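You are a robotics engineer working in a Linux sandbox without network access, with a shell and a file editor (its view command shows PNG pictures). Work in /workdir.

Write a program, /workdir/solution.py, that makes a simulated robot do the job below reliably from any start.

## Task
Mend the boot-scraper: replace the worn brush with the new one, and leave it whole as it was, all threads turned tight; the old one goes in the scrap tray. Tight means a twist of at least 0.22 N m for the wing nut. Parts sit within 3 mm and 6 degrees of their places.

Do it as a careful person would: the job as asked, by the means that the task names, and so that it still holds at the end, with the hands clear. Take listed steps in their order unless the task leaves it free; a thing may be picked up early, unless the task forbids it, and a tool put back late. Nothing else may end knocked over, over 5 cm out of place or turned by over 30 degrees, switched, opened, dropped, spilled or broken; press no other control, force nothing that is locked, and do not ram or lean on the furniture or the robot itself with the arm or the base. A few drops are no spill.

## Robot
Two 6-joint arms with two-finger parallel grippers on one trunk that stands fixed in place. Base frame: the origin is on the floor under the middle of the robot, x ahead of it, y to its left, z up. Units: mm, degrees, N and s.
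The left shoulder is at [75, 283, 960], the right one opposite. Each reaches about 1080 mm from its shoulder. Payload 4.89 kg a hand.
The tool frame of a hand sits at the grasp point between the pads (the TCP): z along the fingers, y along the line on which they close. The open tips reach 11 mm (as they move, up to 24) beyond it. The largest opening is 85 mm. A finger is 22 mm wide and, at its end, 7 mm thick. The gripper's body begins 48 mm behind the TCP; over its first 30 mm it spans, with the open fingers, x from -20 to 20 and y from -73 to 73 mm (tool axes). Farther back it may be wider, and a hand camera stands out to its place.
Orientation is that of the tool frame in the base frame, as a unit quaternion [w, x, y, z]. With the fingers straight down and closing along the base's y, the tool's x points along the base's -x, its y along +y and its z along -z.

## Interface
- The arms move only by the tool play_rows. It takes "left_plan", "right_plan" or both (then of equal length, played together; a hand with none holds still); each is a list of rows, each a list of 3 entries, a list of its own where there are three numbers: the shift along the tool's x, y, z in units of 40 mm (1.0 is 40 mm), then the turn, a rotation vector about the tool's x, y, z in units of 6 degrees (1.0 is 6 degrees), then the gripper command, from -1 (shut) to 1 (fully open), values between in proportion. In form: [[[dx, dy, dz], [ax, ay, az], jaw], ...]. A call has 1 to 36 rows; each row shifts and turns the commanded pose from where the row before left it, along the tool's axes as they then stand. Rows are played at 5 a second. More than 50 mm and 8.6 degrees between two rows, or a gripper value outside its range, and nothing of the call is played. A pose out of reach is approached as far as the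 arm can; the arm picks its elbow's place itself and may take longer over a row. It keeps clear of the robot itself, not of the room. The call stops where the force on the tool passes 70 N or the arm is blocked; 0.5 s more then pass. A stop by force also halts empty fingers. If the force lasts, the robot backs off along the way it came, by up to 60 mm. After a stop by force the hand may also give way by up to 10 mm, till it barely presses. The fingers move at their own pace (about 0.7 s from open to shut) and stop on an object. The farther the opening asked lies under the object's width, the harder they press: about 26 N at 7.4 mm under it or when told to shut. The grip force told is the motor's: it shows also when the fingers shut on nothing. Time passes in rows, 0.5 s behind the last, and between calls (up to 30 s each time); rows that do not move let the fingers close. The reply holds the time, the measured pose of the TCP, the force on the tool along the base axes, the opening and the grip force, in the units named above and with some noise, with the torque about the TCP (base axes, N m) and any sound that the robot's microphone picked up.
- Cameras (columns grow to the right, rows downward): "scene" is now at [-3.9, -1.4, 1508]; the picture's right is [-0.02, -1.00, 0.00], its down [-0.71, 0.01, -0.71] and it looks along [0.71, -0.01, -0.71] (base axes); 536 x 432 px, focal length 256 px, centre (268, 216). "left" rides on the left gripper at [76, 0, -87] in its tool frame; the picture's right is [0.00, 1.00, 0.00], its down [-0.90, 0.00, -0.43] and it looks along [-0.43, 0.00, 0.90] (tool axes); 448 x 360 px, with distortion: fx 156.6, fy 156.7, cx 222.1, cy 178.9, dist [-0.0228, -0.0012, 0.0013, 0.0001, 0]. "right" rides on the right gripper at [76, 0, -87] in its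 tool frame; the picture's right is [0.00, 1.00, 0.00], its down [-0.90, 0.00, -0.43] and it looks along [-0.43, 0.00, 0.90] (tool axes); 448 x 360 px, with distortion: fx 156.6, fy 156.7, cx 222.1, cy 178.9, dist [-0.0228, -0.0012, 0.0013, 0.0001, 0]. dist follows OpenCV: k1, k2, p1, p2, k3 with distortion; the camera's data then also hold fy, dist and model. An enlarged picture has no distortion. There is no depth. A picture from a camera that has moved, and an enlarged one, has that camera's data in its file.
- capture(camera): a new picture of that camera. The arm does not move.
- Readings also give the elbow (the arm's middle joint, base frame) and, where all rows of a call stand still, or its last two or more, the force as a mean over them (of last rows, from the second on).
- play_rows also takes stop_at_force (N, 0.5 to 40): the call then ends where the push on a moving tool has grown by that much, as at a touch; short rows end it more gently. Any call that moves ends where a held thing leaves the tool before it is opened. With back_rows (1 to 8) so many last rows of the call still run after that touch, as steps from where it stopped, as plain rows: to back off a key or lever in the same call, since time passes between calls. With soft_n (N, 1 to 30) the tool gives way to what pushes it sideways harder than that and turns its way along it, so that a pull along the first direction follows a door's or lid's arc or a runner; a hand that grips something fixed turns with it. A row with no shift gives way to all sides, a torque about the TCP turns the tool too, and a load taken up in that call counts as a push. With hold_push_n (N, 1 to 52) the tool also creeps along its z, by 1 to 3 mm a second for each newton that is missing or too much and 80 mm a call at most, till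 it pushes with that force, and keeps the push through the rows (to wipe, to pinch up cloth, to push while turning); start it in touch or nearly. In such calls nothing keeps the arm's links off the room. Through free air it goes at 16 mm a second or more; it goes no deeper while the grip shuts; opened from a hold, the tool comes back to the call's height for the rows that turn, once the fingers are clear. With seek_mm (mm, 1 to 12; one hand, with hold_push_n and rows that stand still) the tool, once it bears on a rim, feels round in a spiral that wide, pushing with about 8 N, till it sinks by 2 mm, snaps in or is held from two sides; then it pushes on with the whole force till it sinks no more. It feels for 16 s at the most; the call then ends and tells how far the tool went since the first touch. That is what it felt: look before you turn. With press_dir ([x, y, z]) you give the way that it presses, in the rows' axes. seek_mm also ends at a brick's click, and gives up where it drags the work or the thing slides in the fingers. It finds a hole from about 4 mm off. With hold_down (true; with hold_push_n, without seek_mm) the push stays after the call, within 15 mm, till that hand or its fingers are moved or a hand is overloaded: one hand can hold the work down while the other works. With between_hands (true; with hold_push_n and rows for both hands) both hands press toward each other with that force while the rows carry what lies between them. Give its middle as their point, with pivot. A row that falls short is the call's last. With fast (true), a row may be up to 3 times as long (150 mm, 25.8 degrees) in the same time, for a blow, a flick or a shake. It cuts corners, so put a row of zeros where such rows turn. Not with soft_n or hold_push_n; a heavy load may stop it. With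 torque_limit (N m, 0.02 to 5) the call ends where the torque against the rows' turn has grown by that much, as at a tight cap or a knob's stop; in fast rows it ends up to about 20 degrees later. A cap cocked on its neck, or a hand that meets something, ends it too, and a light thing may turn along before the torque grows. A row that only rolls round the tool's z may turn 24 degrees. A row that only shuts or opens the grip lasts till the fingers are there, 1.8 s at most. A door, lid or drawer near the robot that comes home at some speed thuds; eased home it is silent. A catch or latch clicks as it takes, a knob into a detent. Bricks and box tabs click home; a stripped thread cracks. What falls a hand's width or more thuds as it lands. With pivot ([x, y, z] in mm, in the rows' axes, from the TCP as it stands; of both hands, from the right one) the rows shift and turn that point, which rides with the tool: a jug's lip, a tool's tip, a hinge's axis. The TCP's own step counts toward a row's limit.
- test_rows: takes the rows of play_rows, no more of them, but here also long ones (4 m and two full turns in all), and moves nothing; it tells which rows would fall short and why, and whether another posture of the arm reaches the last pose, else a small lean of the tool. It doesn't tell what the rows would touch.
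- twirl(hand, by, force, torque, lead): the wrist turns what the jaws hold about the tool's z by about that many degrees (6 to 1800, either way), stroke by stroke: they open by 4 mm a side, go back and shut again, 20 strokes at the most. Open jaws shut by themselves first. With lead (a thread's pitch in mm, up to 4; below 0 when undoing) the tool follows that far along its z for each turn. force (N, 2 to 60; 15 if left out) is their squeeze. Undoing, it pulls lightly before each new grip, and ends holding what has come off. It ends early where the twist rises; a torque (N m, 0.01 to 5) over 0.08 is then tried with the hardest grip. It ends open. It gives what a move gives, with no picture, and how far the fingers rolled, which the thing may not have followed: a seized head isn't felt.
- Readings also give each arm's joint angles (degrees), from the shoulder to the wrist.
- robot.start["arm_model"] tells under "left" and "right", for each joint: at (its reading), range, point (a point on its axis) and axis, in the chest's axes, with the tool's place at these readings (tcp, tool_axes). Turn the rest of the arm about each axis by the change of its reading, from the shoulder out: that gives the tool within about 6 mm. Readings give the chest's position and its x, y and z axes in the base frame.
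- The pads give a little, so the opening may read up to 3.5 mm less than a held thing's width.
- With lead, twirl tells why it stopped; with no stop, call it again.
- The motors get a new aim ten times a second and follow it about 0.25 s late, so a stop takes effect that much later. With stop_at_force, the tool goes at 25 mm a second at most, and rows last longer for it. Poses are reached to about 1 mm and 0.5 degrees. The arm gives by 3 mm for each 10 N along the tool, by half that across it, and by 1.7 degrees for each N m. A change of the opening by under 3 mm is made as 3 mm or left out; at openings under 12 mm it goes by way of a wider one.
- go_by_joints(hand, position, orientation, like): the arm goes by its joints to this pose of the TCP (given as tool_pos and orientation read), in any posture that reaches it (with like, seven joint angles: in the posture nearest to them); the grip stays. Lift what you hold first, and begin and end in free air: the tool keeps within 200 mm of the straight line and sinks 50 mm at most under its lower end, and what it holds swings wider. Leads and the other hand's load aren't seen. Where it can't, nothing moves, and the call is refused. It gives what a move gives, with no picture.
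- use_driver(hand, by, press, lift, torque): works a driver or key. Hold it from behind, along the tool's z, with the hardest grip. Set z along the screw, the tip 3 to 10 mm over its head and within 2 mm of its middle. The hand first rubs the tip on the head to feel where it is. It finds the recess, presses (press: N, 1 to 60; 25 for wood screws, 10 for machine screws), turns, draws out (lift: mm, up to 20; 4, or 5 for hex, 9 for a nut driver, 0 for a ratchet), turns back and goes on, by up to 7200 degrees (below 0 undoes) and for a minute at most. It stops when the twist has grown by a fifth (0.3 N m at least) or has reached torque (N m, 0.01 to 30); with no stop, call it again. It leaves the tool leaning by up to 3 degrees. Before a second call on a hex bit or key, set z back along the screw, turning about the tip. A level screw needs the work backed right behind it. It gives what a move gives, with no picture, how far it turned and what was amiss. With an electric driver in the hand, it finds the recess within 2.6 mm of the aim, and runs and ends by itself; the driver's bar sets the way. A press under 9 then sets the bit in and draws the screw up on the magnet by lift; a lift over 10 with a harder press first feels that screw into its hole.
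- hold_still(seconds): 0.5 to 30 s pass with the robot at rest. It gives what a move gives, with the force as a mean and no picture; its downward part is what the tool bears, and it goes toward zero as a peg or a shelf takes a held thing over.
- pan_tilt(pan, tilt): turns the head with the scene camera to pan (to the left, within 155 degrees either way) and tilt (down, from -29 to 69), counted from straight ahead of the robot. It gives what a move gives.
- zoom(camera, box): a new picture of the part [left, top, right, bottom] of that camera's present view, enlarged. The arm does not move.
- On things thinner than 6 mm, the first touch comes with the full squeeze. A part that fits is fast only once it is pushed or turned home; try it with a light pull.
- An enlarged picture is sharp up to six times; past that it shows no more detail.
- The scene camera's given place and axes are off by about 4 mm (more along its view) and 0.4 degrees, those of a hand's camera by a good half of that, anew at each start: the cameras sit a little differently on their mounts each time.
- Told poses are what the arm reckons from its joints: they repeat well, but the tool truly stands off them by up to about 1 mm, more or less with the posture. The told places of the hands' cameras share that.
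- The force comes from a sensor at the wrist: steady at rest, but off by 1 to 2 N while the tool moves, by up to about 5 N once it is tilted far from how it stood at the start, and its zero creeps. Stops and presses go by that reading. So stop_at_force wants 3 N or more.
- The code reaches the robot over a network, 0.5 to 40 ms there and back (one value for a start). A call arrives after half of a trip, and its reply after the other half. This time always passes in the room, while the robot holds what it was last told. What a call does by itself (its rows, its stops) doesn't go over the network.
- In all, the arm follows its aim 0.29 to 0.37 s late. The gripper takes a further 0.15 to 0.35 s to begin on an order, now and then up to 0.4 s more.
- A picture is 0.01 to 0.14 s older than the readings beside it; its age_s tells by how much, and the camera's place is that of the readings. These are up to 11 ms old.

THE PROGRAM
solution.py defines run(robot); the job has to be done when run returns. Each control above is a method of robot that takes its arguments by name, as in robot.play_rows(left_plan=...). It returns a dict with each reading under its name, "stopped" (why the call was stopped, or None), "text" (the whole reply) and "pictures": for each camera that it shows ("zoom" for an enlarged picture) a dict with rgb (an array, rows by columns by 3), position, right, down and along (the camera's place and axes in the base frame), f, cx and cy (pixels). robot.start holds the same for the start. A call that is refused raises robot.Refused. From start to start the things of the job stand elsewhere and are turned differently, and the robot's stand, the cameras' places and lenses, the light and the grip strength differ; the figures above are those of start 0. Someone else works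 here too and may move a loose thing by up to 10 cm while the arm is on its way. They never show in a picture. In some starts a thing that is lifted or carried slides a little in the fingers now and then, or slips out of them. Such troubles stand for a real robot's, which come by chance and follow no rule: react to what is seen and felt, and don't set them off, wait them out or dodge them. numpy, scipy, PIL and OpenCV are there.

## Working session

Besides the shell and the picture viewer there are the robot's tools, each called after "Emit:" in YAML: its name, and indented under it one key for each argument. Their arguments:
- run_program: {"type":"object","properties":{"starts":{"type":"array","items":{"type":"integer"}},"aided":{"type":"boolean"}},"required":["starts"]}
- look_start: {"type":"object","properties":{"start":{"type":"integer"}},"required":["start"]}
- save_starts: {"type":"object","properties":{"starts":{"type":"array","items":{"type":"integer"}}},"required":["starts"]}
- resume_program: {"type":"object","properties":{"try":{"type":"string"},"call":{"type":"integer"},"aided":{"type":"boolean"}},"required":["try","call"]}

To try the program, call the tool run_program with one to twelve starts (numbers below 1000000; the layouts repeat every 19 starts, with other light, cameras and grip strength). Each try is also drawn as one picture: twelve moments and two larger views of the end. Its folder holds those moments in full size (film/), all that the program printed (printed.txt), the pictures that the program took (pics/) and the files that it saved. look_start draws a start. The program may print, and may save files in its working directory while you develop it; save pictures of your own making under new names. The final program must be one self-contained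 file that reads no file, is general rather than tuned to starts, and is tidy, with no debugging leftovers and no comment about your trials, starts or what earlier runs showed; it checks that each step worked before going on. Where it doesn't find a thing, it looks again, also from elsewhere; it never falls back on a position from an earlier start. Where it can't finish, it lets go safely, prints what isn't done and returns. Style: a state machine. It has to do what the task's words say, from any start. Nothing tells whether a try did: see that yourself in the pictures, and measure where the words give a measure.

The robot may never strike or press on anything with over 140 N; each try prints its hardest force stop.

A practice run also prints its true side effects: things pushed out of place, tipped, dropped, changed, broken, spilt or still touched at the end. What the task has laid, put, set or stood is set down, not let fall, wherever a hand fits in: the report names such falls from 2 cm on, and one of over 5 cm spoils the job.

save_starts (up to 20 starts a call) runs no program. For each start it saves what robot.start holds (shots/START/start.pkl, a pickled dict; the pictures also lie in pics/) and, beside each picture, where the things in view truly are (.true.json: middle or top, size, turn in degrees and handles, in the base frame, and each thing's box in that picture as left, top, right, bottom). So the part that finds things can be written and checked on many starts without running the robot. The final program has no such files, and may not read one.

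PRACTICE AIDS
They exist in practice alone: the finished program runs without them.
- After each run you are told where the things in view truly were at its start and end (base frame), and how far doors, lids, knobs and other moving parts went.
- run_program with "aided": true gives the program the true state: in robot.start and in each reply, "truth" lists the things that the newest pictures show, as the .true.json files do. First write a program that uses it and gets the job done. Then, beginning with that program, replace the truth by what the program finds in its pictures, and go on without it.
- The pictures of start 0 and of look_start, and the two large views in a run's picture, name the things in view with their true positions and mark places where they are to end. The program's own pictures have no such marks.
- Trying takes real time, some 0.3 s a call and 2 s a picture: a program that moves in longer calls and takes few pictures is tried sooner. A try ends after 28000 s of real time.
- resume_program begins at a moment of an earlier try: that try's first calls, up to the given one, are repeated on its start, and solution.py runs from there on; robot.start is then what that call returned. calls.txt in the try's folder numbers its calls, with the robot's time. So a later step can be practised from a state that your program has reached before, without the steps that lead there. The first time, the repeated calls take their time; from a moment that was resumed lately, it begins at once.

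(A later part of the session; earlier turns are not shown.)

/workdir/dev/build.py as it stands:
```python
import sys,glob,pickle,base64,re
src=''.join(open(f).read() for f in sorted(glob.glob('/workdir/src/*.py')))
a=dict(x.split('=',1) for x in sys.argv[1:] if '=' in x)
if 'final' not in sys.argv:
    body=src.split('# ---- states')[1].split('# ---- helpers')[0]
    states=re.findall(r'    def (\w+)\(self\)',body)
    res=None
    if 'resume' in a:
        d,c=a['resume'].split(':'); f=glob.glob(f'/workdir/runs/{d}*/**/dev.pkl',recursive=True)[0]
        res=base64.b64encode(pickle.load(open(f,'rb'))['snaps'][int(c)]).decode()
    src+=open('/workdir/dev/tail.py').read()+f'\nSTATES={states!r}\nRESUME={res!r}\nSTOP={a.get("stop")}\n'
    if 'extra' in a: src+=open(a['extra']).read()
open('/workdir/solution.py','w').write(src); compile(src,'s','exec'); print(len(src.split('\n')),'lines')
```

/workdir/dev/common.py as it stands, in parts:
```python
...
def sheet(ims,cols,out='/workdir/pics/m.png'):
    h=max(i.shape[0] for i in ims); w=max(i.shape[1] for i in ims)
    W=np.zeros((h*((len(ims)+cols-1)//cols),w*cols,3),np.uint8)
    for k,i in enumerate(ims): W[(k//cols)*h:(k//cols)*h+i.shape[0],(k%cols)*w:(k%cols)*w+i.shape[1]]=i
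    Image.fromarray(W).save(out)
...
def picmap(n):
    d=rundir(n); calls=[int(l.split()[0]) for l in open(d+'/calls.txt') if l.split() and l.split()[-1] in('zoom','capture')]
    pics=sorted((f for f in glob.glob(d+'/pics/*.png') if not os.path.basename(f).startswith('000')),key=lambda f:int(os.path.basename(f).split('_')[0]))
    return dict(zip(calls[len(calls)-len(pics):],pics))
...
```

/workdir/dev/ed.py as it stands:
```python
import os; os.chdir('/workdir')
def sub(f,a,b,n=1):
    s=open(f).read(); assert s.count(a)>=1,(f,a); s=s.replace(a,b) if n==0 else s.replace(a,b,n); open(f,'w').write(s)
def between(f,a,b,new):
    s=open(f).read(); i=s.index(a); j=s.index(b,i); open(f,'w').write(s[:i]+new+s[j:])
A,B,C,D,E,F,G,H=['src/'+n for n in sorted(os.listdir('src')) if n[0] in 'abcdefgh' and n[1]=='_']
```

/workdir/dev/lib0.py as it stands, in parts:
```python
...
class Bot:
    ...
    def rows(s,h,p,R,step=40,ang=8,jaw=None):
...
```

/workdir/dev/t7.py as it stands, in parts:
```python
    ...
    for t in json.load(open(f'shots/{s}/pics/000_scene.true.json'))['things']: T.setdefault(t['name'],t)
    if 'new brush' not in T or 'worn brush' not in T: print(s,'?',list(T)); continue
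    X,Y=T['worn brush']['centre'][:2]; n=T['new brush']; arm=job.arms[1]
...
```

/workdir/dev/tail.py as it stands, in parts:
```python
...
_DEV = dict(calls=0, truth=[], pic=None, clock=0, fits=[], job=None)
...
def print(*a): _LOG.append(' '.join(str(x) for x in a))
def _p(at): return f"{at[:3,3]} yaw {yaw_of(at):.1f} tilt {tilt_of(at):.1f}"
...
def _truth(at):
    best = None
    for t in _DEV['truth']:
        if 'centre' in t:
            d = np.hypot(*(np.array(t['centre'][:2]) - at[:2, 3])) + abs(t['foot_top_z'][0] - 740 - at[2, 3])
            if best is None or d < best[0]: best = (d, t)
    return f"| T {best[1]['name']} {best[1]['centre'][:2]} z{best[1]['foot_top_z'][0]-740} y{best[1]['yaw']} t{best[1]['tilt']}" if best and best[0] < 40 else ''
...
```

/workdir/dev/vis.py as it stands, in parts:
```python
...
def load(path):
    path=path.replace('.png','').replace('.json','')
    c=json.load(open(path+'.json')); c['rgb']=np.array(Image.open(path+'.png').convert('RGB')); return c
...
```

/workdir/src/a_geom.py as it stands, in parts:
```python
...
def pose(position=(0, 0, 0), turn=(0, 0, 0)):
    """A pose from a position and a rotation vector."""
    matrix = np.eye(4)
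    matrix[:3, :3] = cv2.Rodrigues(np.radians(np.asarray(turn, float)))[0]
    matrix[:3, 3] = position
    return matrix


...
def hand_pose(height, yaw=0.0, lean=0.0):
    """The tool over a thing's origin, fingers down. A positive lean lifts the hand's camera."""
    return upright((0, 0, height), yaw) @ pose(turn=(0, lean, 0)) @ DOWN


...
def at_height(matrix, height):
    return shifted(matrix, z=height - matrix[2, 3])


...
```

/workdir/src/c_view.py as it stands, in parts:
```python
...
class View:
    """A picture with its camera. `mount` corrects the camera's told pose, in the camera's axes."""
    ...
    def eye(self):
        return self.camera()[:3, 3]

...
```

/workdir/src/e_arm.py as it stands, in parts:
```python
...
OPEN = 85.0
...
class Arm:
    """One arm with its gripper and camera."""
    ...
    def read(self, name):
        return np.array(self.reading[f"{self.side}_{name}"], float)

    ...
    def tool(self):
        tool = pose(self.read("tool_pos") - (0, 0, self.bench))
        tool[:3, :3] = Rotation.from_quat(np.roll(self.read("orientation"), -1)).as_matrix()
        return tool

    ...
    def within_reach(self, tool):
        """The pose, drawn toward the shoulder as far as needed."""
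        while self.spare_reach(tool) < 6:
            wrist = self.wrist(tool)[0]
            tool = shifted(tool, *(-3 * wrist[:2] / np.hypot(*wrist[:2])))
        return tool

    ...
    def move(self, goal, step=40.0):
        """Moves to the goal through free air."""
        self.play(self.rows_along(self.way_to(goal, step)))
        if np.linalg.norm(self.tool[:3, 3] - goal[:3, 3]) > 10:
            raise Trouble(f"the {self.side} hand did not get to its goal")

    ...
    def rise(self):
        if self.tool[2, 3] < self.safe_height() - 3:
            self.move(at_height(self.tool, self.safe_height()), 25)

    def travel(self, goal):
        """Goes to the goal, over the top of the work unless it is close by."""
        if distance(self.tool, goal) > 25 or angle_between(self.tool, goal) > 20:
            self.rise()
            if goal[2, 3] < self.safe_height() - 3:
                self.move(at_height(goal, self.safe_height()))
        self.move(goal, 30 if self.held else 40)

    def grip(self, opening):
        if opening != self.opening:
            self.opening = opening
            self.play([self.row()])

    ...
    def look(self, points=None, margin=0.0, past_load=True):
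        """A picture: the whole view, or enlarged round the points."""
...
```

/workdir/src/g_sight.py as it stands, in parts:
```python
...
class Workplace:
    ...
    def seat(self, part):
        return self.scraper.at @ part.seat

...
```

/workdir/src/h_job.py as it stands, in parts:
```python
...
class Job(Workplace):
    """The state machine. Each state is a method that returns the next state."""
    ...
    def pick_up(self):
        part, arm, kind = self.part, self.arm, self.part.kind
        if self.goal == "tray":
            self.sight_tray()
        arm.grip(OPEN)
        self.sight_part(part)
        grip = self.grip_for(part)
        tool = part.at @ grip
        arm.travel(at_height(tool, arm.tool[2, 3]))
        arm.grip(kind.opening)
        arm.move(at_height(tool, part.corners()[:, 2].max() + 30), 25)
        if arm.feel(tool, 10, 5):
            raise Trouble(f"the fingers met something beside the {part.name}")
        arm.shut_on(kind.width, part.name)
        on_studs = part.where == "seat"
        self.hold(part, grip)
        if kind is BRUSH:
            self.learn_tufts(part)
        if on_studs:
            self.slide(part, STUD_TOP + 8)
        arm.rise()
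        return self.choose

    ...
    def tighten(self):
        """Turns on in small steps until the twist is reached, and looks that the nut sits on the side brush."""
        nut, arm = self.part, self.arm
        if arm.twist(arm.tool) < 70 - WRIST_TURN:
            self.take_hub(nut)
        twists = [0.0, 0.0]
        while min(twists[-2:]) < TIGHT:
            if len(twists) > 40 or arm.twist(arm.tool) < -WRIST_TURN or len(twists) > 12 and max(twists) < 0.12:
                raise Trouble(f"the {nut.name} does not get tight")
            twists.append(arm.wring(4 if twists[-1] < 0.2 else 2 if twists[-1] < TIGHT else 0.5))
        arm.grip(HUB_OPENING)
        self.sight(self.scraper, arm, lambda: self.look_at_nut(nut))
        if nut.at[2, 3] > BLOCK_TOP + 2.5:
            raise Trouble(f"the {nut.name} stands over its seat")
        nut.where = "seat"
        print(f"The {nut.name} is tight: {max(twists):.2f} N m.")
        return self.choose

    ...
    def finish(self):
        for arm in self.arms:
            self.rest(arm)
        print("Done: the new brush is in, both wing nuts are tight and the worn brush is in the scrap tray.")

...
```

```bash
cd /workdir && python3 - <<'E'
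import pickle
s=pickle.load(open('shots/0/start.pkl','rb'))
print(s['arm_model'])
E
cat > dev/drop.py <<'E'

# ---- dev: made drops. DROPS: {(part name, goal): path length}
import random
_play0 = Arm.play
_DROP = dict(path=0.0, part=None)
def _play(arm, rows, pressing=False, **options):
    job = _DEV['job']
    if arm.held is not _DROP['part']: _DROP.update(part=arm.held, path=0.0)
    key = arm.held and (arm.held.name, job.goal)
    if key in DROPS and arm.held.where == 'hand':
        for k, row in enumerate(rows):
            step = 40 * np.linalg.norm(row[0])
            if _DROP['path'] + step >= DROPS[key]:
                share = (DROPS[key] - _DROP['path']) / step; del DROPS[key]
                held, arm.held, keep = arm.held, None, arm.opening
                arm.opening = min(85, arm.width + 22)
                part_row = [[share * v for v in row[0]], [share * v for v in row[1]], row[2]]
                batch = rows[:k] + [part_row, [[0.4 * v for v in row[0]], [0.4 * v for v in row[1]], arm.row()[2]]] + [arm.row()] * 4
                _play0(arm, batch[-36:] if len(batch) > 36 else batch)
                arm.held = held; print(f"DROP {key} at {_p(arm.tool @ held.in_hand)}")
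                raise Slip(f"the {held.name} left the fingers")
            _DROP['path'] += step
    return _play0(arm, rows, pressing, **options)
Arm.play = _play
_init0 = Job.__init__
def _init(s, r):
    _init0(s, r); _DEV['job'] = s
    seed = int(abs(_DEV_seed(r)) * 10); plan_drops(random.Random(seed + SALT))
    print('DROPS', {k: round(v) for k, v in DROPS.items()})
def _DEV_seed(r): return r.start['left_tool_pos'][0] + 7 * r.start['right_tool_pos'][1]
Job.__init__ = _init
DROPS = {}
E
cat > dev/x4.py <<'E'
class Slip(Trouble): pass
SALT = 0
def plan_drops(r):
    for side in ('left', 'right'):
        DROPS[side + ' wing nut', 'bench'] = r.uniform(15, 170); DROPS[side + ' side brush', 'bench'] = r.uniform(85, 200)
    DROPS['worn brush', 'tray'] = r.uniform(110, 420); DROPS['new brush', 'seat'] = r.uniform(200, 520)
_CASES = []
def _recover(job):
    part, arm = job.part, job.arm
    if (part.name, job.goal) in DROPS or not arm.held:
        print('other trouble'); arm.held = None; arm.grip(OPEN); arm.rise()
        job.agenda.pop(0); part.where = 'gone'; job.troubles = 0
        return None if part is job.new else job.choose
    P = (arm.tool @ part.in_hand)[:3, 3]; arm.held = None; arm.grip(OPEN)
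    case = dict(part=part.name, P=P, wide=[], close=[], side=arm.side)
    def rec(v): return dict(pic=v.pic, told=v.told.copy(), mount=v.mount.copy(), blockers=v.blockers)
    def go(x, y, z):
        arm.travel(arm.within_reach(pose((min(x + 76, job.scraper.at[0, 3] + 30), y, 0)) @ hand_pose(z)))
    arm.move(arm.within_reach(at_height(arm.tool, 220)))
    truth = {}
    for dx, dy in ((-120, 110), (-120, -110), (0, 0)):
        go(P[0] + dx, P[1] + dy, 230); case['wide'].append(rec(arm.look()))
        for t in _DEV['truth']:
            if 'centre' in t and not any(u['name'] == t['name'] and np.linalg.norm(np.subtract(u['centre'], t['centre'])) < 3 for u in truth.values()): truth[len(truth)] = t
    name = part.name.replace('left ', '').replace('right ', '')
    others = [q for q in (*job.nuts.values(), *job.blocks.values()) if q is not part and q.shape.name == part.shape.name]
    opos = [(job.seat(q) if q.where == 'seat' else q.at)[:2, 3] for q in others]
    cands = [t for t in truth.values() if t['name'] == name]
    if opos and len(cands) > 1: cands = [max(cands, key=lambda t: np.linalg.norm(np.array(t['centre'][:2]) - opos[0]))]
    case['truth'] = list(truth.values()); case['true'] = cands[0] if cands else None
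    print('CASE', part.name, 'from', P - (*job.scraper.at[:2, 3], 0), cands and (np.array(cands[0]['centre']) - (*job.scraper.at[:2, 3], 740), cands[0]['yaw'], cands[0]['tilt']))
    if cands:
        c = np.array(cands[0]['centre']) - (0, 0, 740); r = np.linalg.norm(cands[0]['size']) / 2
        pts = c + r * np.vstack([np.eye(3), -np.eye(3)]) * (1, 1, 0.5 if r > 100 else 1)
        for dx, dy in ((0, -110), (-130, 0), (0, 110)):
            go(c[0] + dx, c[1] + dy, max(160, cands[0]['foot_top_z'][1] - 740 + 40)); case['close'].append(rec(arm.look(pts, 12)))
        part.at = pose(c)
    things = [job.scraper, job.tray, job.worn, job.new, *job.blocks.values(), *job.nuts.values()]
    case['known'] = {t.name: (getattr(t, 'where', None), None if t.at is None else t.at.copy()) for t in things}
    _CASES.append(case); pickle.dump(_CASES, open('cases.pkl', 'wb'))
    job.agenda.pop(0); part.where = 'gone'; job.troubles = 0
    return None if part is job.new else job.choose
_recover.__name__ = 'recover'
Job.recover = _recover
E
cat dev/drop.py dev/x4.py > dev/x4all.py
python3 - <<'E'
exec(open('/workdir/dev/ed.py').read())
sub(H,"arm.travel(at_height(tool, arm.tool[2, 3]))\n        arm.grip(kind.opening)","arm.travel(arm.within_reach(at_height(tool, arm.tool[2, 3])))\n        arm.grip(kind.opening)")
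E
python3 dev/build.py extra=dev/x4all.py
```

```text
{'left': {'at': [-6.19, 2.97, 0.01, 90.92, 93.88, 89.99, -6.28], 'range': [[-170.0, 170.0], [-95.0, 112.0], [0.0, 0.0], [2.0, 164.0], [-66.0, 273.0], [-170.0, 170.0], [-175.0, 175.0]], 'point': [[60.0, 420.0, 0.0], [74.9, 282.8, 0.0], [74.9, 282.8, 0.0], [82.7, 415.4, 424.4], [471.5, 457.6, 397.8], [485.2, 331.4, 397.8], [584.6, 342.1, 297.8]], 'axis': [[0.0, 0.0, -1.0], [-0.1079, 0.9942, 0.0], [0.0, 0.0, 0.0], [-0.1079, 0.9942, 0.0], [0.1079, -0.9942, 0.0], [0.9942, 0.1079, -0.0002], [0.0002, 0.0001, 1.0]], 'slides': [False, False, False, False, False, False, False], 'tcp': [584.6, 342.1, 155.7], 'tool_axes': [[-1.0, 0.0016, 0.0002], [0.0016, 1.0, -0.0001], [-0.0002, -0.0001, -1.0]]}, 'right': {'at': [13.11, 3.48, 0.0, 89.08, 92.54, 89.97, 13.1], 'range': [[-170.0, 170.0], [-95.0, 112.0], [0.0, 0.0], [2.0, 164.0], [-66.0, 273.0], [-170.0, 170.0], [-175.0, 175.0]], 'point': [[60.0, -420.0, 0.0], [28.7, -285.6, 0.0], [28.7, -285.6, 0.0], [83.5, -407.3, 424.2], [464.9, -318.5, 406.8], [436.1, -194.8, 406.8], [533.5, -172.1, 306.7]], 'axis': [[0.0, 0.0, 1.0], [-0.2268, 0.9739, 0.0], [0.0, 0.0, 0.0], [-0.2268, 0.9739, 0.0], [0.2268, -0.9739, 0.0], [-0.9739, -0.2268, 0.0003], [-0.0004, 0.0004, -1.0]], 'slides': [False, False, False, False, False, False, False], 'tcp': [533.4, -172.0, 164.7], 'tool_axes': [[-1.0, -0.0002, 0.0004], [-0.0002, 1.0, 0.0004], [-0.0004, 0.0004, -1.0]]}}
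1621 lines
```

```bash
cd /workdir && sed -i 's/    if (part.name, job.goal) in DROPS or not arm.held:/    if not arm.held:/' dev/x4.py && cat dev/drop.py dev/x4.py > dev/x4all.py && python3 dev/build.py extra=dev/x4all.py
```

```text
1621 lines
```

Emit:
run_program:
  starts: [7,8,9,10,13,14]
  aided: true

```text
start 7: the program ran to its end; ended at 475 s after 319 calls; force stops 0; side effects: boots sole on the floor; boots side0 on the floor; boots side1 on the floor; picture: runs/018_start7/film.png
truly, at the start (base frame, mm): new brush middle [699.0, -292.0, 761.0], turned -92.0 degrees; side brush middle [685.0, 93.0, 805.0], turned -90.0 degrees; side brush middle [685.0, -93.0, 805.0], turned 90.0 degrees; wing nut middle [685.0, 105.0, 851.0], turned -90.0 degrees; wing nut middle [685.0, -105.0, 851.0], turned -90.0 degrees; worn brush middle [685.0, 0.0, 773.0], turned -90.0 degrees; boots scrap top [705.0, 300.0, 744.0], turned 0.0 degrees; scrap tray middle [705.0, 300.0, 755.0], turned 0.0 degrees
truly, at the end (base frame, mm): new brush middle [570.0, -171.0, 26.0], turned -84.0 degrees; side brush middle [571.0, 523.0, 27.0], turned 164.0 degrees; wing nut middle [553.0, 175.0, 751.0], turned -160.0 degrees; wing nut middle [554.0, -154.0, 748.0], turned 113.0 degrees; worn brush middle [652.0, 83.0, 808.0], turned -73.0 degrees; boots scrap top [705.0, 300.0, 744.0], turned 0.0 degrees; boot-scraper base middle [672.0, 0.0, 793.0], turned -90.0 degrees; scrap tray middle [705.0, 300.0, 755.0], turned 0.0 degrees; leaflet middle [1052.0, -1.0, 873.0], turned -96.0 degrees
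CASE right side brush from [-91.11 -85.52 114.61] (array([-112.64,  522.31, -713.  ]), 164.0, 90)
recover: the right hand did not get to its goal
other trouble
DROP ('left side brush', 'bench') at [577.11  82.23 113.78] yaw -89.7 tilt 0.2
lay_down: the left side brush left the fingers
CASE left side brush from [-107.76   82.7   113.78] (array([ 417.13,  562.46, -712.  ]), 2.0, 53)
DROP ('worn brush', 'tray') at [669.55  97.26 115.17] yaw -90.3 tilt 0.2
lay_down: the worn brush left the fingers
CASE worn brush from [-15.17  97.96 115.17] (array([-32.72,  84.7 ,  68.  ]), -73.0, 50)
DROP ('new brush', 'seat') at [623.12 -72.59 114.68] yaw 90.0 tilt 0.3
put_on: the new brush left the fingers
CASE new brush from [-61.15 -73.49 114.68] (array([-114.27, -171.89, -714.  ]), -84.0, 97)

start 8: the program ran to its end; ended at 471 s after 309 calls; force stops 0; side effects: boots side0 on the floor; picture: runs/018_start8/film.png
truly, at the start (base frame, mm): new brush middle [768.0, -334.0, 761.0], turned -128.0 degrees; side brush middle [785.0, 43.0, 805.0], turned -90.0 degrees; side brush middle [785.0, -143.0, 805.0], turned 90.0 degrees; wing nut middle [785.0, 55.0, 851.0], turned -90.0 degrees; wing nut middle [785.0, -155.0, 851.0], turned -90.0 degrees; worn brush middle [785.0, -50.0, 773.0], turned -90.0 degrees; boots scrap top [805.0, 250.0, 744.0], turned 0.0 degrees; scrap tray middle [805.0, 250.0, 755.0], turned 0.0 degrees; boot-scraper base middle [772.0, -50.0, 793.0], turned -90.0 degrees
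truly, at the end (base frame, mm): new brush middle [641.0, -200.0, 766.0], turned 106.0 degrees; side brush middle [615.0, 412.0, 27.0], turned 5.0 degrees; side brush middle [673.0, -85.0, 779.0], turned -180.0 degrees; wing nut middle [768.0, 174.0, 747.0], turned -17.0 degrees; wing nut middle [766.0, -283.0, 747.0], turned -117.0 degrees; worn brush middle [785.0, -50.0, 773.0], turned -90.0 degrees; boots scrap top [805.0, 250.0, 744.0], turned 0.0 degrees; boot-scraper base middle [772.0, -50.0, 793.0], turned -90.0 degrees; scrap tray middle [805.0, 250.0, 755.0], turned 0.0 degrees; leaflet middle [1108.0, -124.0, 873.0], turned -106.0 degrees
CASE right wing nut from [ -31.44 -134.53  115.69] (array([ -23.4 , -223.19,   13.  ]), -155.0, 51)
DROP ('right side brush', 'bench') at [ 734.68 -144.19  113.52] yaw 89.8 tilt 0.4
lay_down: the right side brush left the fingers
CASE right side brush from [-50.44 -95.2  113.52] (array([-38.12, -89.01,  81.  ]), 89.0, 15)
DROP ('left side brush', 'bench') at [736.34  45.35 113.67] yaw -90.2 tilt 0.1
lay_down: the left side brush left the fingers
CASE left side brush from [-48.21  94.68 113.67] (array([-169.55,  461.33, -713.  ]), 5.0, 90)
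pick_up: the worn brush cannot be made out between the fingers
CASE worn brush from [-1.04 -0.81 11.8 ] (array([-1.57, -0.31, 33.  ]), -90.0, 0)
DROP ('new brush', 'seat') at [ 724.48 -125.63  114.18] yaw -89.4 tilt 0.3
put_on: the new brush left the fingers
CASE new brush from [-60.63 -75.95 114.18] (array([-144.11, -150.33,   26.  ]), 106.0, 97)

start 9: the program ran to its end; ended at 480 s after 317 calls; force stops 0; side effects: boots side0 on the floor; picture: runs/018_start9/film.png
truly, at the start (base frame, mm): new brush middle [806.0, -295.0, 761.0], turned -7.0 degrees; side brush middle [735.0, 93.0, 805.0], turned -90.0 degrees; side brush middle [735.0, -93.0, 805.0], turned 90.0 degrees; wing nut middle [735.0, 105.0, 851.0], turned -90.0 degrees; wing nut middle [735.0, -105.0, 851.0], turned -90.0 degrees; worn brush middle [735.0, 0.0, 773.0], turned -90.0 degrees; boots scrap top [755.0, 300.0, 744.0], turned 0.0 degrees; boot-scraper base middle [722.0, 0.0, 793.0], turned -90.0 degrees; scrap tray middle [755.0, 300.0, 755.0], turned 0.0 degrees
truly, at the end (base frame, mm): new brush middle [665.0, -256.0, 769.0], turned -83.0 degrees; side brush middle [563.0, -89.0, 767.0], turned 98.0 degrees; wing nut middle [559.0, 146.0, 747.0], turned -66.0 degrees; wing nut middle [620.0, -186.0, 754.0], turned 12.0 degrees; worn brush middle [691.0, 173.0, 811.0], turned -95.0 degrees; boots scrap top [755.0, 300.0, 744.0], turned 0.0 degrees; boot-scraper base middle [722.0, -1.0, 793.0], turned -90.0 degrees; leaflet middle [1067.0, 84.0, 873.0], turned -102.0 degrees; scrap tray middle [755.0, 300.0, 755.0], turned 0.0 degrees
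DROP ('right side brush', 'bench') at [643.45 -85.6  114.9 ] yaw 89.9 tilt 0.3
lay_down: the right side brush left the fingers
CASE right side brush from [-90.32 -84.29 114.9 ] (array([-169.76,  -84.7 ,   27.  ]), 93.0, 90)
DROP ('left side brush', 'bench') at [712.1   98.75 114.17] yaw -90.0 tilt 0.3
lay_down: the left side brush left the fingers
CASE left side brush from [-22.63 100.59 114.17] (array([ 456.27, -180.16, -713.  ]), -155.0, 90)
DROP ('worn brush', 'tray') at [713.72 147.6  113.86] yaw -90.3 tilt 0.2
lay_down: the worn brush left the fingers
CASE worn brush from [-20.71 149.39 113.86] (array([-43.44, 174.79,  71.  ]), -95.0, 61)
DROP ('new brush', 'seat') at [ 674.83 -259.91  115.94] yaw 90.0 tilt 0.2
put_on: the new brush left the fingers
CASE new brush from [ -59.61 -258.11  115.94] (array([ -69.44, -254.21,   29.  ]), -83.0, 4)

start 10: the program ran to its end; ended at 489 s after 317 calls; force stops 0; side effects: boots side0 on the floor; boots worn was dropped, not set down; picture: runs/018_start10/film.png
truly, at the start (base frame, mm): new brush middle [744.0, -397.0, 761.0], turned -29.0 degrees; side brush middle [785.0, 43.0, 805.0], turned -90.0 degrees; side brush middle [785.0, -143.0, 805.0], turned 90.0 degrees; wing nut middle [785.0, 55.0, 851.0], turned -90.0 degrees; wing nut middle [785.0, -155.0, 851.0], turned -90.0 degrees; worn brush middle [785.0, -50.0, 773.0], turned -90.0 degrees; boots scrap top [805.0, 250.0, 744.0], turned 0.0 degrees; scrap tray middle [805.0, 250.0, 755.0], turned 0.0 degrees; boot-scraper base middle [772.0, -50.0, 793.0], turned -90.0 degrees
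truly, at the end (base frame, mm): new brush middle [727.0, -141.0, 811.0], turned -90.0 degrees; side brush middle [622.0, -124.0, 767.0], turned 65.0 degrees; wing nut middle [700.0, 101.0, 749.0], turned -20.0 degrees; wing nut middle [704.0, -320.0, 747.0], turned 125.0 degrees; worn brush middle [792.0, 145.0, 766.0], turned -177.0 degrees; boots scrap top [805.0, 250.0, 744.0], turned 0.0 degrees; boot-scraper base middle [772.0, -50.0, 793.0], turned -90.0 degrees; leaflet middle [1082.0, -120.0, 873.0], turned -78.0 degrees; scrap tray middle [805.0, 250.0, 755.0], turned 0.0 degrees
CASE right side brush from [-90.47 -85.76 114.41] (array([-161.67,  -73.64,   27.  ]), 65.0, 90)
DROP ('left side brush', 'bench') at [670.24  30.33 114.16] yaw -89.9 tilt 0.2
lay_down: the left side brush left the fingers
CASE left side brush from [-114.02   80.61  114.16] (array([-981.26, -897.73, -713.  ]), 135.0, 90)
recover: the left hand did not get to its goal
other trouble
DROP ('worn brush', 'tray') at [780.29 191.22 121.37] yaw -179.9 tilt 0.1
lay_down: the worn brush left the fingers
CASE worn brush from [ -3.95 241.89 121.37] (array([  7.76, 195.67,  26.  ]), -177.0, 97)
DROP ('new brush', 'seat') at [ 726.23 -141.11  115.35] yaw 89.8 tilt 0.2
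put_on: the new brush left the fingers
CASE new brush from [-58.86 -90.49 115.35] (array([-58.09, -90.38,  71.  ]), -90.0, 0)

start 13: the program ran to its end; ended at 455 s after 291 calls; force stops 0; side effects: none; picture: runs/018_start13/film.png
truly, at the start (base frame, mm): new brush middle [730.0, -194.0, 761.0], turned -92.0 degrees; side brush middle [735.0, 193.0, 805.0], turned -90.0 degrees; side brush middle [735.0, 7.0, 805.0], turned 90.0 degrees; wing nut middle [735.0, 205.0, 851.0], turned -90.0 degrees; wing nut middle [735.0, -5.0, 851.0], turned -90.0 degrees; worn brush middle [735.0, 100.0, 773.0], turned -90.0 degrees; boots scrap top [755.0, 400.0, 744.0], turned 0.0 degrees; scrap tray middle [755.0, 400.0, 755.0], turned 0.0 degrees; boot-scraper base middle [722.0, 100.0, 793.0], turned -90.0 degrees
truly, at the end (base frame, mm): new brush middle [694.0, -87.0, 819.0], turned -86.0 degrees; side brush middle [178.0, -56.0, 77.0], turned -101.0 degrees; side brush middle [697.0, 53.0, 816.0], turned 168.0 degrees; wing nut middle [701.0, 274.0, 751.0], turned -59.0 degrees; wing nut middle [684.0, -89.0, 747.0], turned 152.0 degrees; worn brush middle [736.0, 100.0, 773.0], turned -90.0 degrees; boots scrap top [755.0, 400.0, 744.0], turned 0.0 degrees; boot-scraper base middle [723.0, 100.0, 793.0], turned -90.0 degrees; leaflet middle [959.0, 114.0, 873.0], turned -89.0 degrees; scrap tray middle [755.0, 400.0, 755.0], turned 0.0 degrees
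CASE right wing nut from [ -46.07 -154.76  115.53] (array([ -51.64, -189.01,    7.  ]), 152.0, 117)
DROP ('right side brush', 'bench') at [714.86  -1.27 114.66] yaw 90.1 tilt 0.2
lay_down: the right side brush left the fingers
CASE right side brush from [ -20.73 -101.1   114.66] (array([-40.58, -52.83,  77.  ]), -180.0, 80)
DROP ('left side brush', 'bench') at [636.39 183.29 113.74] yaw -90.1 tilt 0.3
lay_down: the left side brush left the fingers
CASE left side brush from [-99.3   83.05 113.74] (array([-558.69, -156.24, -663.  ]), -101.0, 90)
pick_up: the fingers met something beside the worn brush
other trouble
DROP ('new brush', 'seat') at [698.68 -96.55 115.15] yaw 89.5 tilt 0.3
put_on: the new brush left the fingers
CASE new brush from [ -37.56 -196.92  115.15] (array([ -42.24, -187.37,   79.  ]), -86.0, 29)

start 14: the program ran to its end; ended at 458 s after 306 calls; force stops 0; side effects: none; picture: runs/018_start14/film.png
truly, at the start (base frame, mm): new brush middle [740.0, -270.0, 761.0], turned 116.0 degrees; side brush middle [685.0, 193.0, 805.0], turned -90.0 degrees; side brush middle [685.0, 7.0, 805.0], turned 90.0 degrees; wing nut middle [685.0, 205.0, 851.0], turned -90.0 degrees; wing nut middle [685.0, -5.0, 851.0], turned -90.0 degrees; worn brush middle [685.0, 100.0, 773.0], turned -90.0 degrees; boots scrap top [705.0, 400.0, 744.0], turned 0.0 degrees; scrap tray middle [705.0, 400.0, 755.0], turned 0.0 degrees; boot-scraper base middle [672.0, 100.0, 793.0], turned -90.0 degrees
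truly, at the end (base frame, mm): new brush middle [625.0, -229.0, 761.0], turned 92.0 degrees; side brush middle [514.0, 231.0, 771.0], turned 143.0 degrees; side brush middle [686.0, 5.0, 805.0], turned 90.0 degrees; wing nut middle [600.0, 294.0, 751.0], turned -4.0 degrees; wing nut middle [613.0, -84.0, 751.0], turned 4.0 degrees; worn brush middle [686.0, 99.0, 773.0], turned -90.0 degrees; boots scrap top [705.0, 400.0, 744.0], turned 0.0 degrees; boot-scraper base middle [673.0, 99.0, 793.0], turned -90.0 degrees; leaflet middle [1008.0, 123.0, 873.0], turned -102.0 degrees; scrap tray middle [705.0, 400.0, 755.0], turned 0.0 degrees
lay_down: the right wing nut left the fingers
CASE right wing nut from [ -75.42 -181.59  114.67] (array([ -72.95, -183.21,   11.  ]), 4.0, 0)
pick_up: the right side brush left the fingers
CASE right side brush from [  -0.37 -104.97  104.35] (array([ -0.62, -93.42,  65.  ]), 90.0, 0)
DROP ('left side brush', 'bench') at [620.97 189.64 114.74] yaw -90.0 tilt 0.1
lay_down: the left side brush left the fingers
CASE left side brush from [-63.64  90.58 114.74] (array([-170.61,  131.94,   31.  ]), 143.0, 90)
pick_up: the worn brush cannot be made out between the fingers
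CASE worn brush from [ 0.46  0.34 11.7 ] (array([ 0.32,  0.54, 33.  ]), -90.0, 0)
DROP ('new brush', 'seat') at [ 625.25 -222.47  115.59] yaw 90.4 tilt 0.1
put_on: the new brush left the fingers
CASE new brush from [ -60.43 -320.93  115.59] (array([ -60.68, -327.46,   21.  ]), 92.0, 0)
```

```bash
cd /workdir && grep -h CASE runs/018_*/log.txt | sed 's/array//; s/  */ /g' | sort -k2,4 | cut -c1-120; cat > dev/cases.py <<'E'
import sys; sys.path.insert(0,'/workdir/dev')
from common import *
def cases(runs):
    out=[]
    for d in sorted(glob.glob(f'/workdir/runs/{runs}*')):
        if not os.path.exists(d+'/cases.pkl'): continue
        n=os.path.basename(d); pm=picmap(n)
        for c in pickle.load(open(d+'/cases.pkl','rb')):
            if not c['true'] or c['true']['centre'][2]<700: continue
            c['run']=n; c['pm']=pm; out.append(c)
    return out
def vw(c,f):
    v=View(load(c['pm'][f['pic']]),740,f['mount'].copy(),f['blockers']); v.told=f['told'].copy(); return v
if __name__=='__main__':
    cs=[c for c in cases(sys.argv[1]) if sys.argv[2] in c['part']]
    sheet([cv2.resize(vw(c,f).rgb.astype(np.uint8),None,fx=.7,fy=.7,interpolation=cv2.INTER_AREA) for c in cs for f in c['close']],6)
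E
python3 dev/cases.py 018 nut
```

```text
CASE left side brush from [-107.76 82.7 113.78] (([ 417.13, 562.46, -712. ]), 2.0, 53)
CASE left side brush from [-114.02 80.61 114.16] (([-981.26, -897.73, -713. ]), 135.0, 90)
CASE left side brush from [-22.63 100.59 114.17] (([ 456.27, -180.16, -713. ]), -155.0, 90)
CASE left side brush from [-48.21 94.68 113.67] (([-169.55, 461.33, -713. ]), 5.0, 90)
CASE left side brush from [-63.64 90.58 114.74] (([-170.61, 131.94, 31. ]), 143.0, 90)
CASE left side brush from [-99.3 83.05 113.74] (([-558.69, -156.24, -663. ]), -101.0, 90)
CASE left wing nut from [-28.08 137.11 115.63] (([-34.85, 173.76, 11. ]), -59.0, 0)
CASE left wing nut from [-40.43 148.26 115.74] (([-16.58, 223.56, 7. ]), -17.0, 117)
CASE left wing nut from [-59.05 168.81 115.1 ] (([-176.02, 146.75, 7. ]), -66.0, 117)
CASE left wing nut from [-70.74 180.93 114.86] (([-77.93, 161.14, 8. ]), -28.0, 87)
CASE left wing nut from [-84. 195.53 80.99] (([-131.6 , 175.74, 11. ]), -160.0, 180)
CASE left wing nut from [-84.08 194.54 80.79] (([-84.6 , 194.24, 11. ]), -4.0, 0)
CASE new brush from [ -37.56 -196.92 115.15] (([ -42.24, -187.37, 79. ]), -86.0, 29)
CASE new brush from [ -59.61 -258.11 115.94] (([ -69.44, -254.21, 29. ]), -83.0, 4)
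CASE new brush from [ -60.43 -320.93 115.59] (([ -60.68, -327.46, 21. ]), 92.0, 0)
CASE new brush from [-58.86 -90.49 115.35] (([-58.09, -90.38, 71. ]), -90.0, 0)
CASE new brush from [-60.63 -75.95 114.18] (([-144.11, -150.33, 26. ]), 106.0, 97)
CASE new brush from [-61.15 -73.49 114.68] (([-114.27, -171.89, -714. ]), -84.0, 97)
CASE right side brush from [ -0.37 -104.97 104.35] (([ -0.62, -93.42, 65. ]), 90.0, 0)
CASE right side brush from [ -20.73 -101.1 114.66] (([-40.58, -52.83, 77. ]), -180.0, 80)
CASE right side brush from [-50.44 -95.2 113.52] (([-38.12, -89.01, 81. ]), 89.0, 15)
CASE right side brush from [-90.32 -84.29 114.9 ] (([-169.76, -84.7 , 27. ]), 93.0, 90)
CASE right side brush from [-90.47 -85.76 114.41] (([-161.67, -73.64, 27. ]), 65.0, 90)
CASE right side brush from [-91.11 -85.52 114.61] (([-112.64, 522.31, -713. ]), 164.0, 90)
CASE right wing nut from [ -22.18 -129.8 115.68] (([ -80. , -269.94, 7. ]), 125.0, 117)
CASE right wing nut from [ -31.44 -134.53 115.69] (([ -23.4 , -223.19, 13. ]), -155.0, 51)
CASE right wing nut from [ -46.07 -154.76 115.53] (([ -51.64, -189.01, 7. ]), 152.0, 117)
CASE right wing nut from [ -66.74 -174.98 114.79] (([-131.88, -158.89, 8. ]), 107.0, 90)
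CASE right wing nut from [ -75.42 -181.59 114.67] (([ -72.95, -183.21, 11. ]), 4.0, 0)
CASE right wing nut from [ -84.15 -195.49 99.01] (([ -84.16, -194.95, 11. ]), -2.0, 0)
CASE worn brush from [ -3.95 241.89 121.37] (([ 7.76, 195.67, 26. ]), -177.0, 97)
CASE worn brush from [ 0.46 0.34 11.7 ] (([ 0.32, 0.54, 33. ]), -90.0, 0)
CASE worn brush from [-1.04 -0.81 11.8 ] (([-1.57, -0.31, 33. ]), -90.0, 0)
CASE worn brush from [-15.17 97.96 115.17] (([-32.72, 84.7 , 68. ]), -73.0, 50)
CASE worn brush from [-20.71 149.39 113.86] (([-43.44, 174.79, 71. ]), -95.0, 61)
```

View /workdir/pics/m.png

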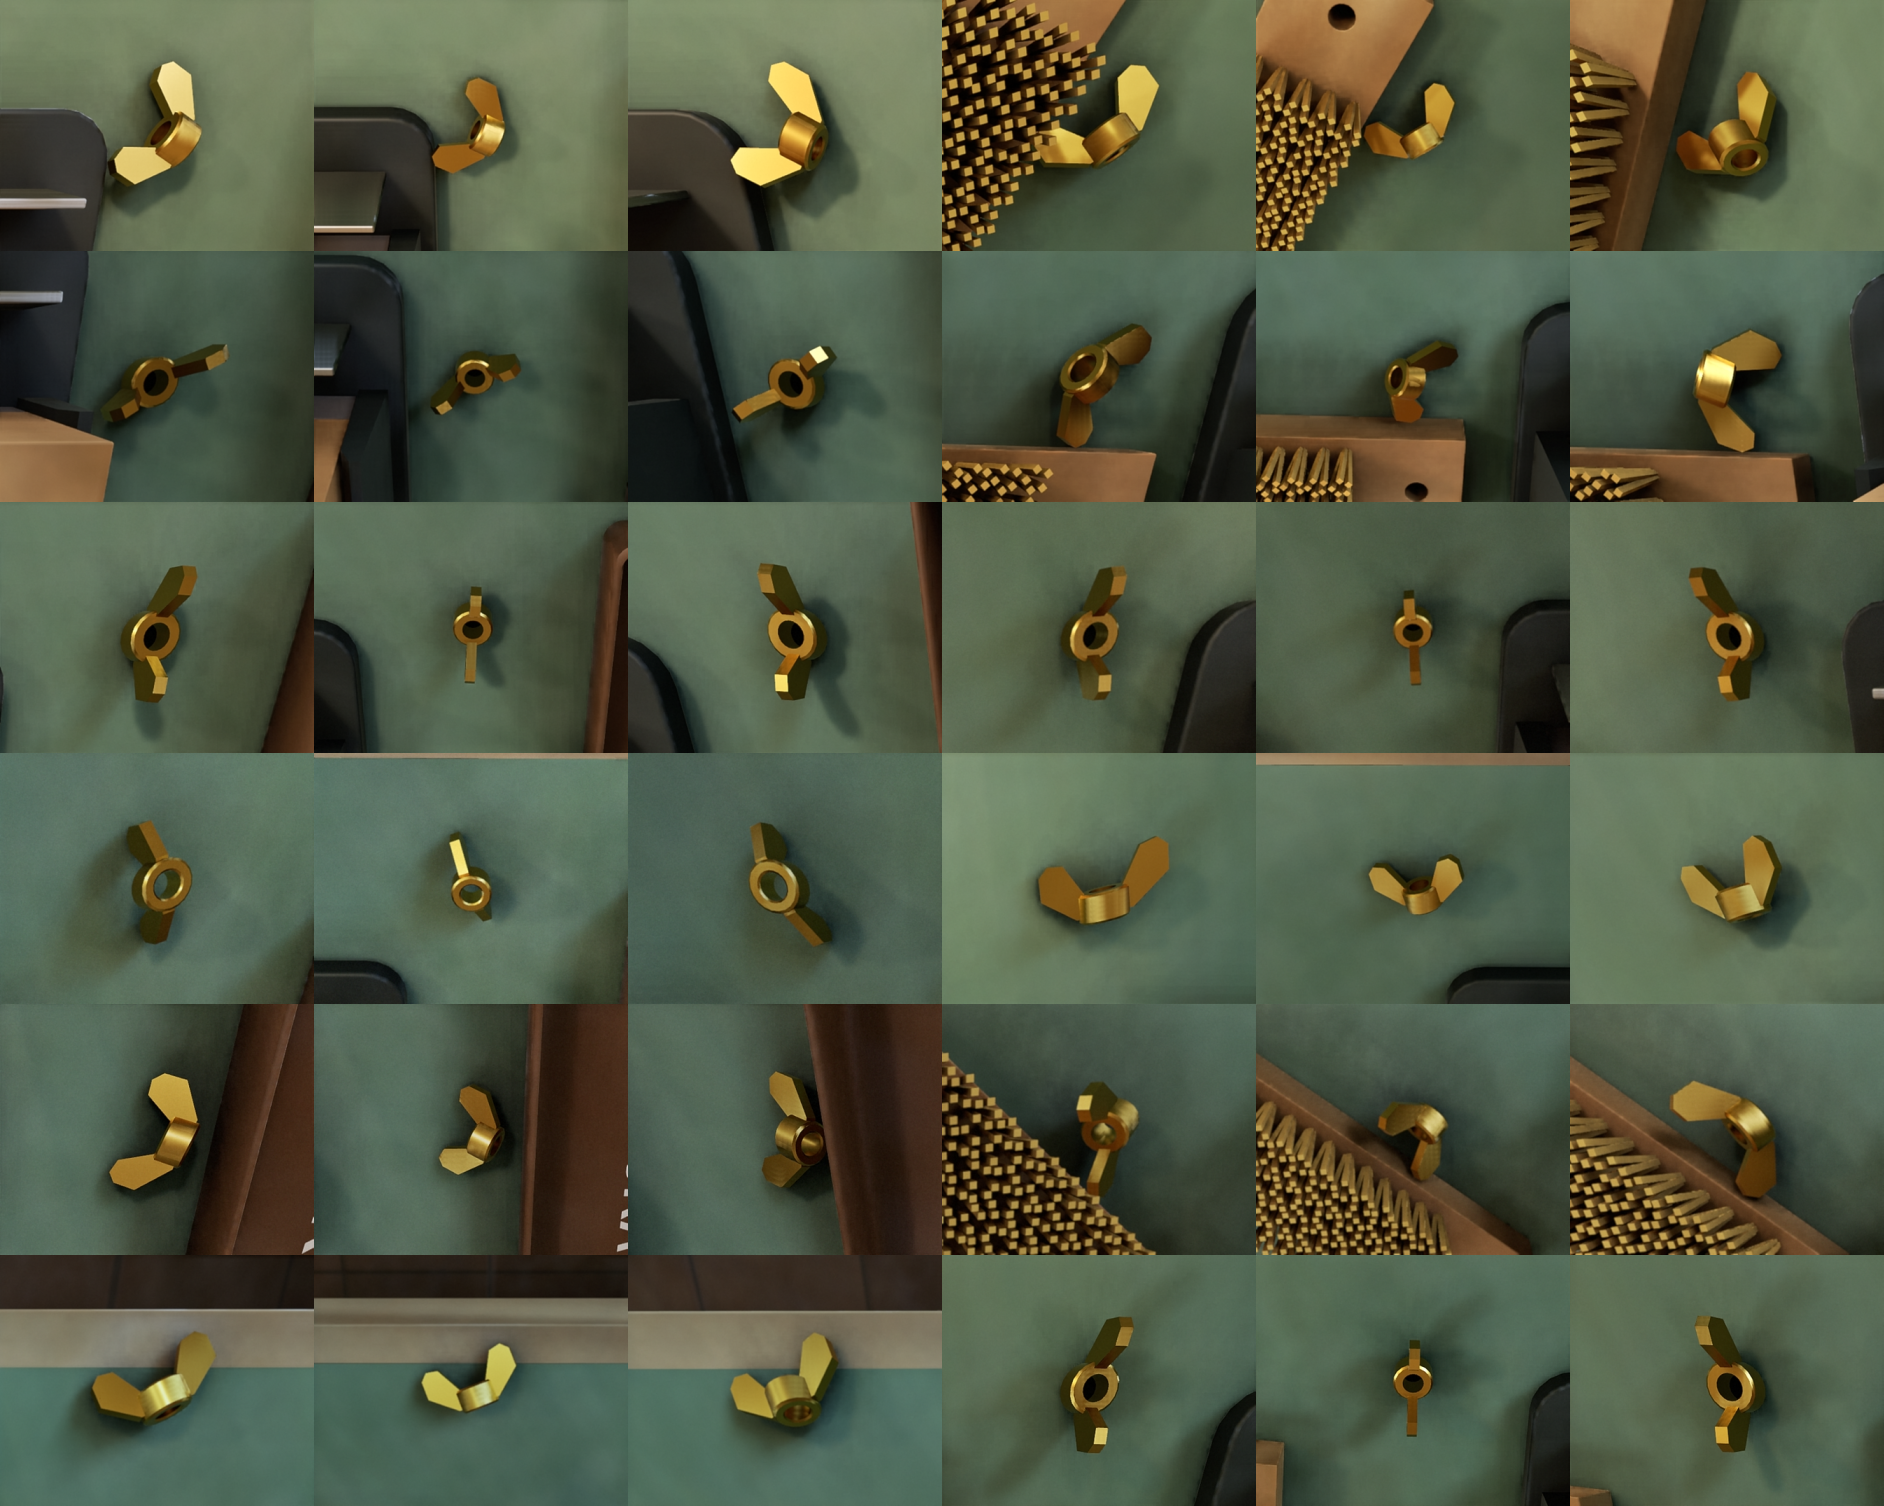

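```bash
cd /workdir && python3 dev/cases.py 018 brush; python3 - <<'E'
import sys; sys.path.insert(0,'/workdir/dev')
from cases import *
seen=set()
for c in cases('018'):
    for t in c['truth']:
        if t['name'] in('leaflet','boot-scraper base') and (c['run'],t['name']) not in seen: seen.add((c['run'],t['name'])); print(c['run'],{k:v for k,v in t.items() if k!='box'})
E
```

```text
018_start10 {'name': 'boot-scraper base', 'centre': [772.0, -50.0, 793.0], 'size': [290.0, 145.0, 107.0], 'yaw': -90.0, 'tilt': 0, 'foot_top_z': [740.0, 847.0]}
018_start10 {'name': 'leaflet', 'centre': [1082.0, -120.0, 873.0], 'size': [420.0, 193.0, 265.0], 'yaw': -78.0, 'tilt': 0, 'foot_top_z': [740.0, 1005.0]}
018_start13 {'name': 'boot-scraper base', 'centre': [723.0, 100.0, 793.0], 'size': [290.0, 145.0, 107.0], 'yaw': -90.0, 'tilt': 0, 'foot_top_z': [740.0, 847.0]}
018_start13 {'name': 'leaflet', 'centre': [959.0, 114.0, 873.0], 'size': [420.0, 193.0, 265.0], 'yaw': -89.0, 'tilt': 0, 'foot_top_z': [740.0, 1005.0]}
018_start14 {'name': 'boot-scraper base', 'centre': [672.0, 100.0, 793.0], 'size': [290.0, 145.0, 107.0], 'yaw': -90.0, 'tilt': 0, 'foot_top_z': [740.0, 847.0]}
018_start14 {'name': 'leaflet', 'centre': [1008.0, 123.0, 873.0], 'size': [420.0, 193.0, 265.0], 'yaw': -102.0, 'tilt': 0, 'foot_top_z': [740.0, 1005.0]}
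018_start7 {'name': 'boot-scraper base', 'centre': [672.0, 0.0, 793.0], 'size': [290.0, 145.0, 107.0], 'yaw': -90.0, 'tilt': 0, 'foot_top_z': [740.0, 847.0]}
018_start7 {'name': 'leaflet', 'centre': [1052.0, -1.0, 873.0], 'size': [420.0, 193.0, 265.0], 'yaw': -96.0, 'tilt': 0, 'foot_top_z': [740.0, 1005.0]}
018_start8 {'name': 'boot-scraper base', 'centre': [772.0, -50.0, 793.0], 'size': [290.0, 145.0, 107.0], 'yaw': -90.0, 'tilt': 0, 'foot_top_z': [740.0, 847.0]}
018_start8 {'name': 'leaflet', 'centre': [1108.0, -124.0, 873.0], 'size': [420.0, 193.0, 265.0], 'yaw': -106.0, 'tilt': 0, 'foot_top_z': [740.0, 1005.0]}
018_start9 {'name': 'boot-scraper base', 'centre': [722.0, -1.0, 793.0], 'size': [290.0, 145.0, 107.0], 'yaw': -90.0, 'tilt': 0, 'foot_top_z': [740.0, 847.0]}
018_start9 {'name': 'leaflet', 'centre': [1067.0, 84.0, 873.0], 'size': [420.0, 193.0, 265.0], 'yaw': -102.0, 'tilt': 0, 'foot_top_z': [740.0, 1005.0]}
```

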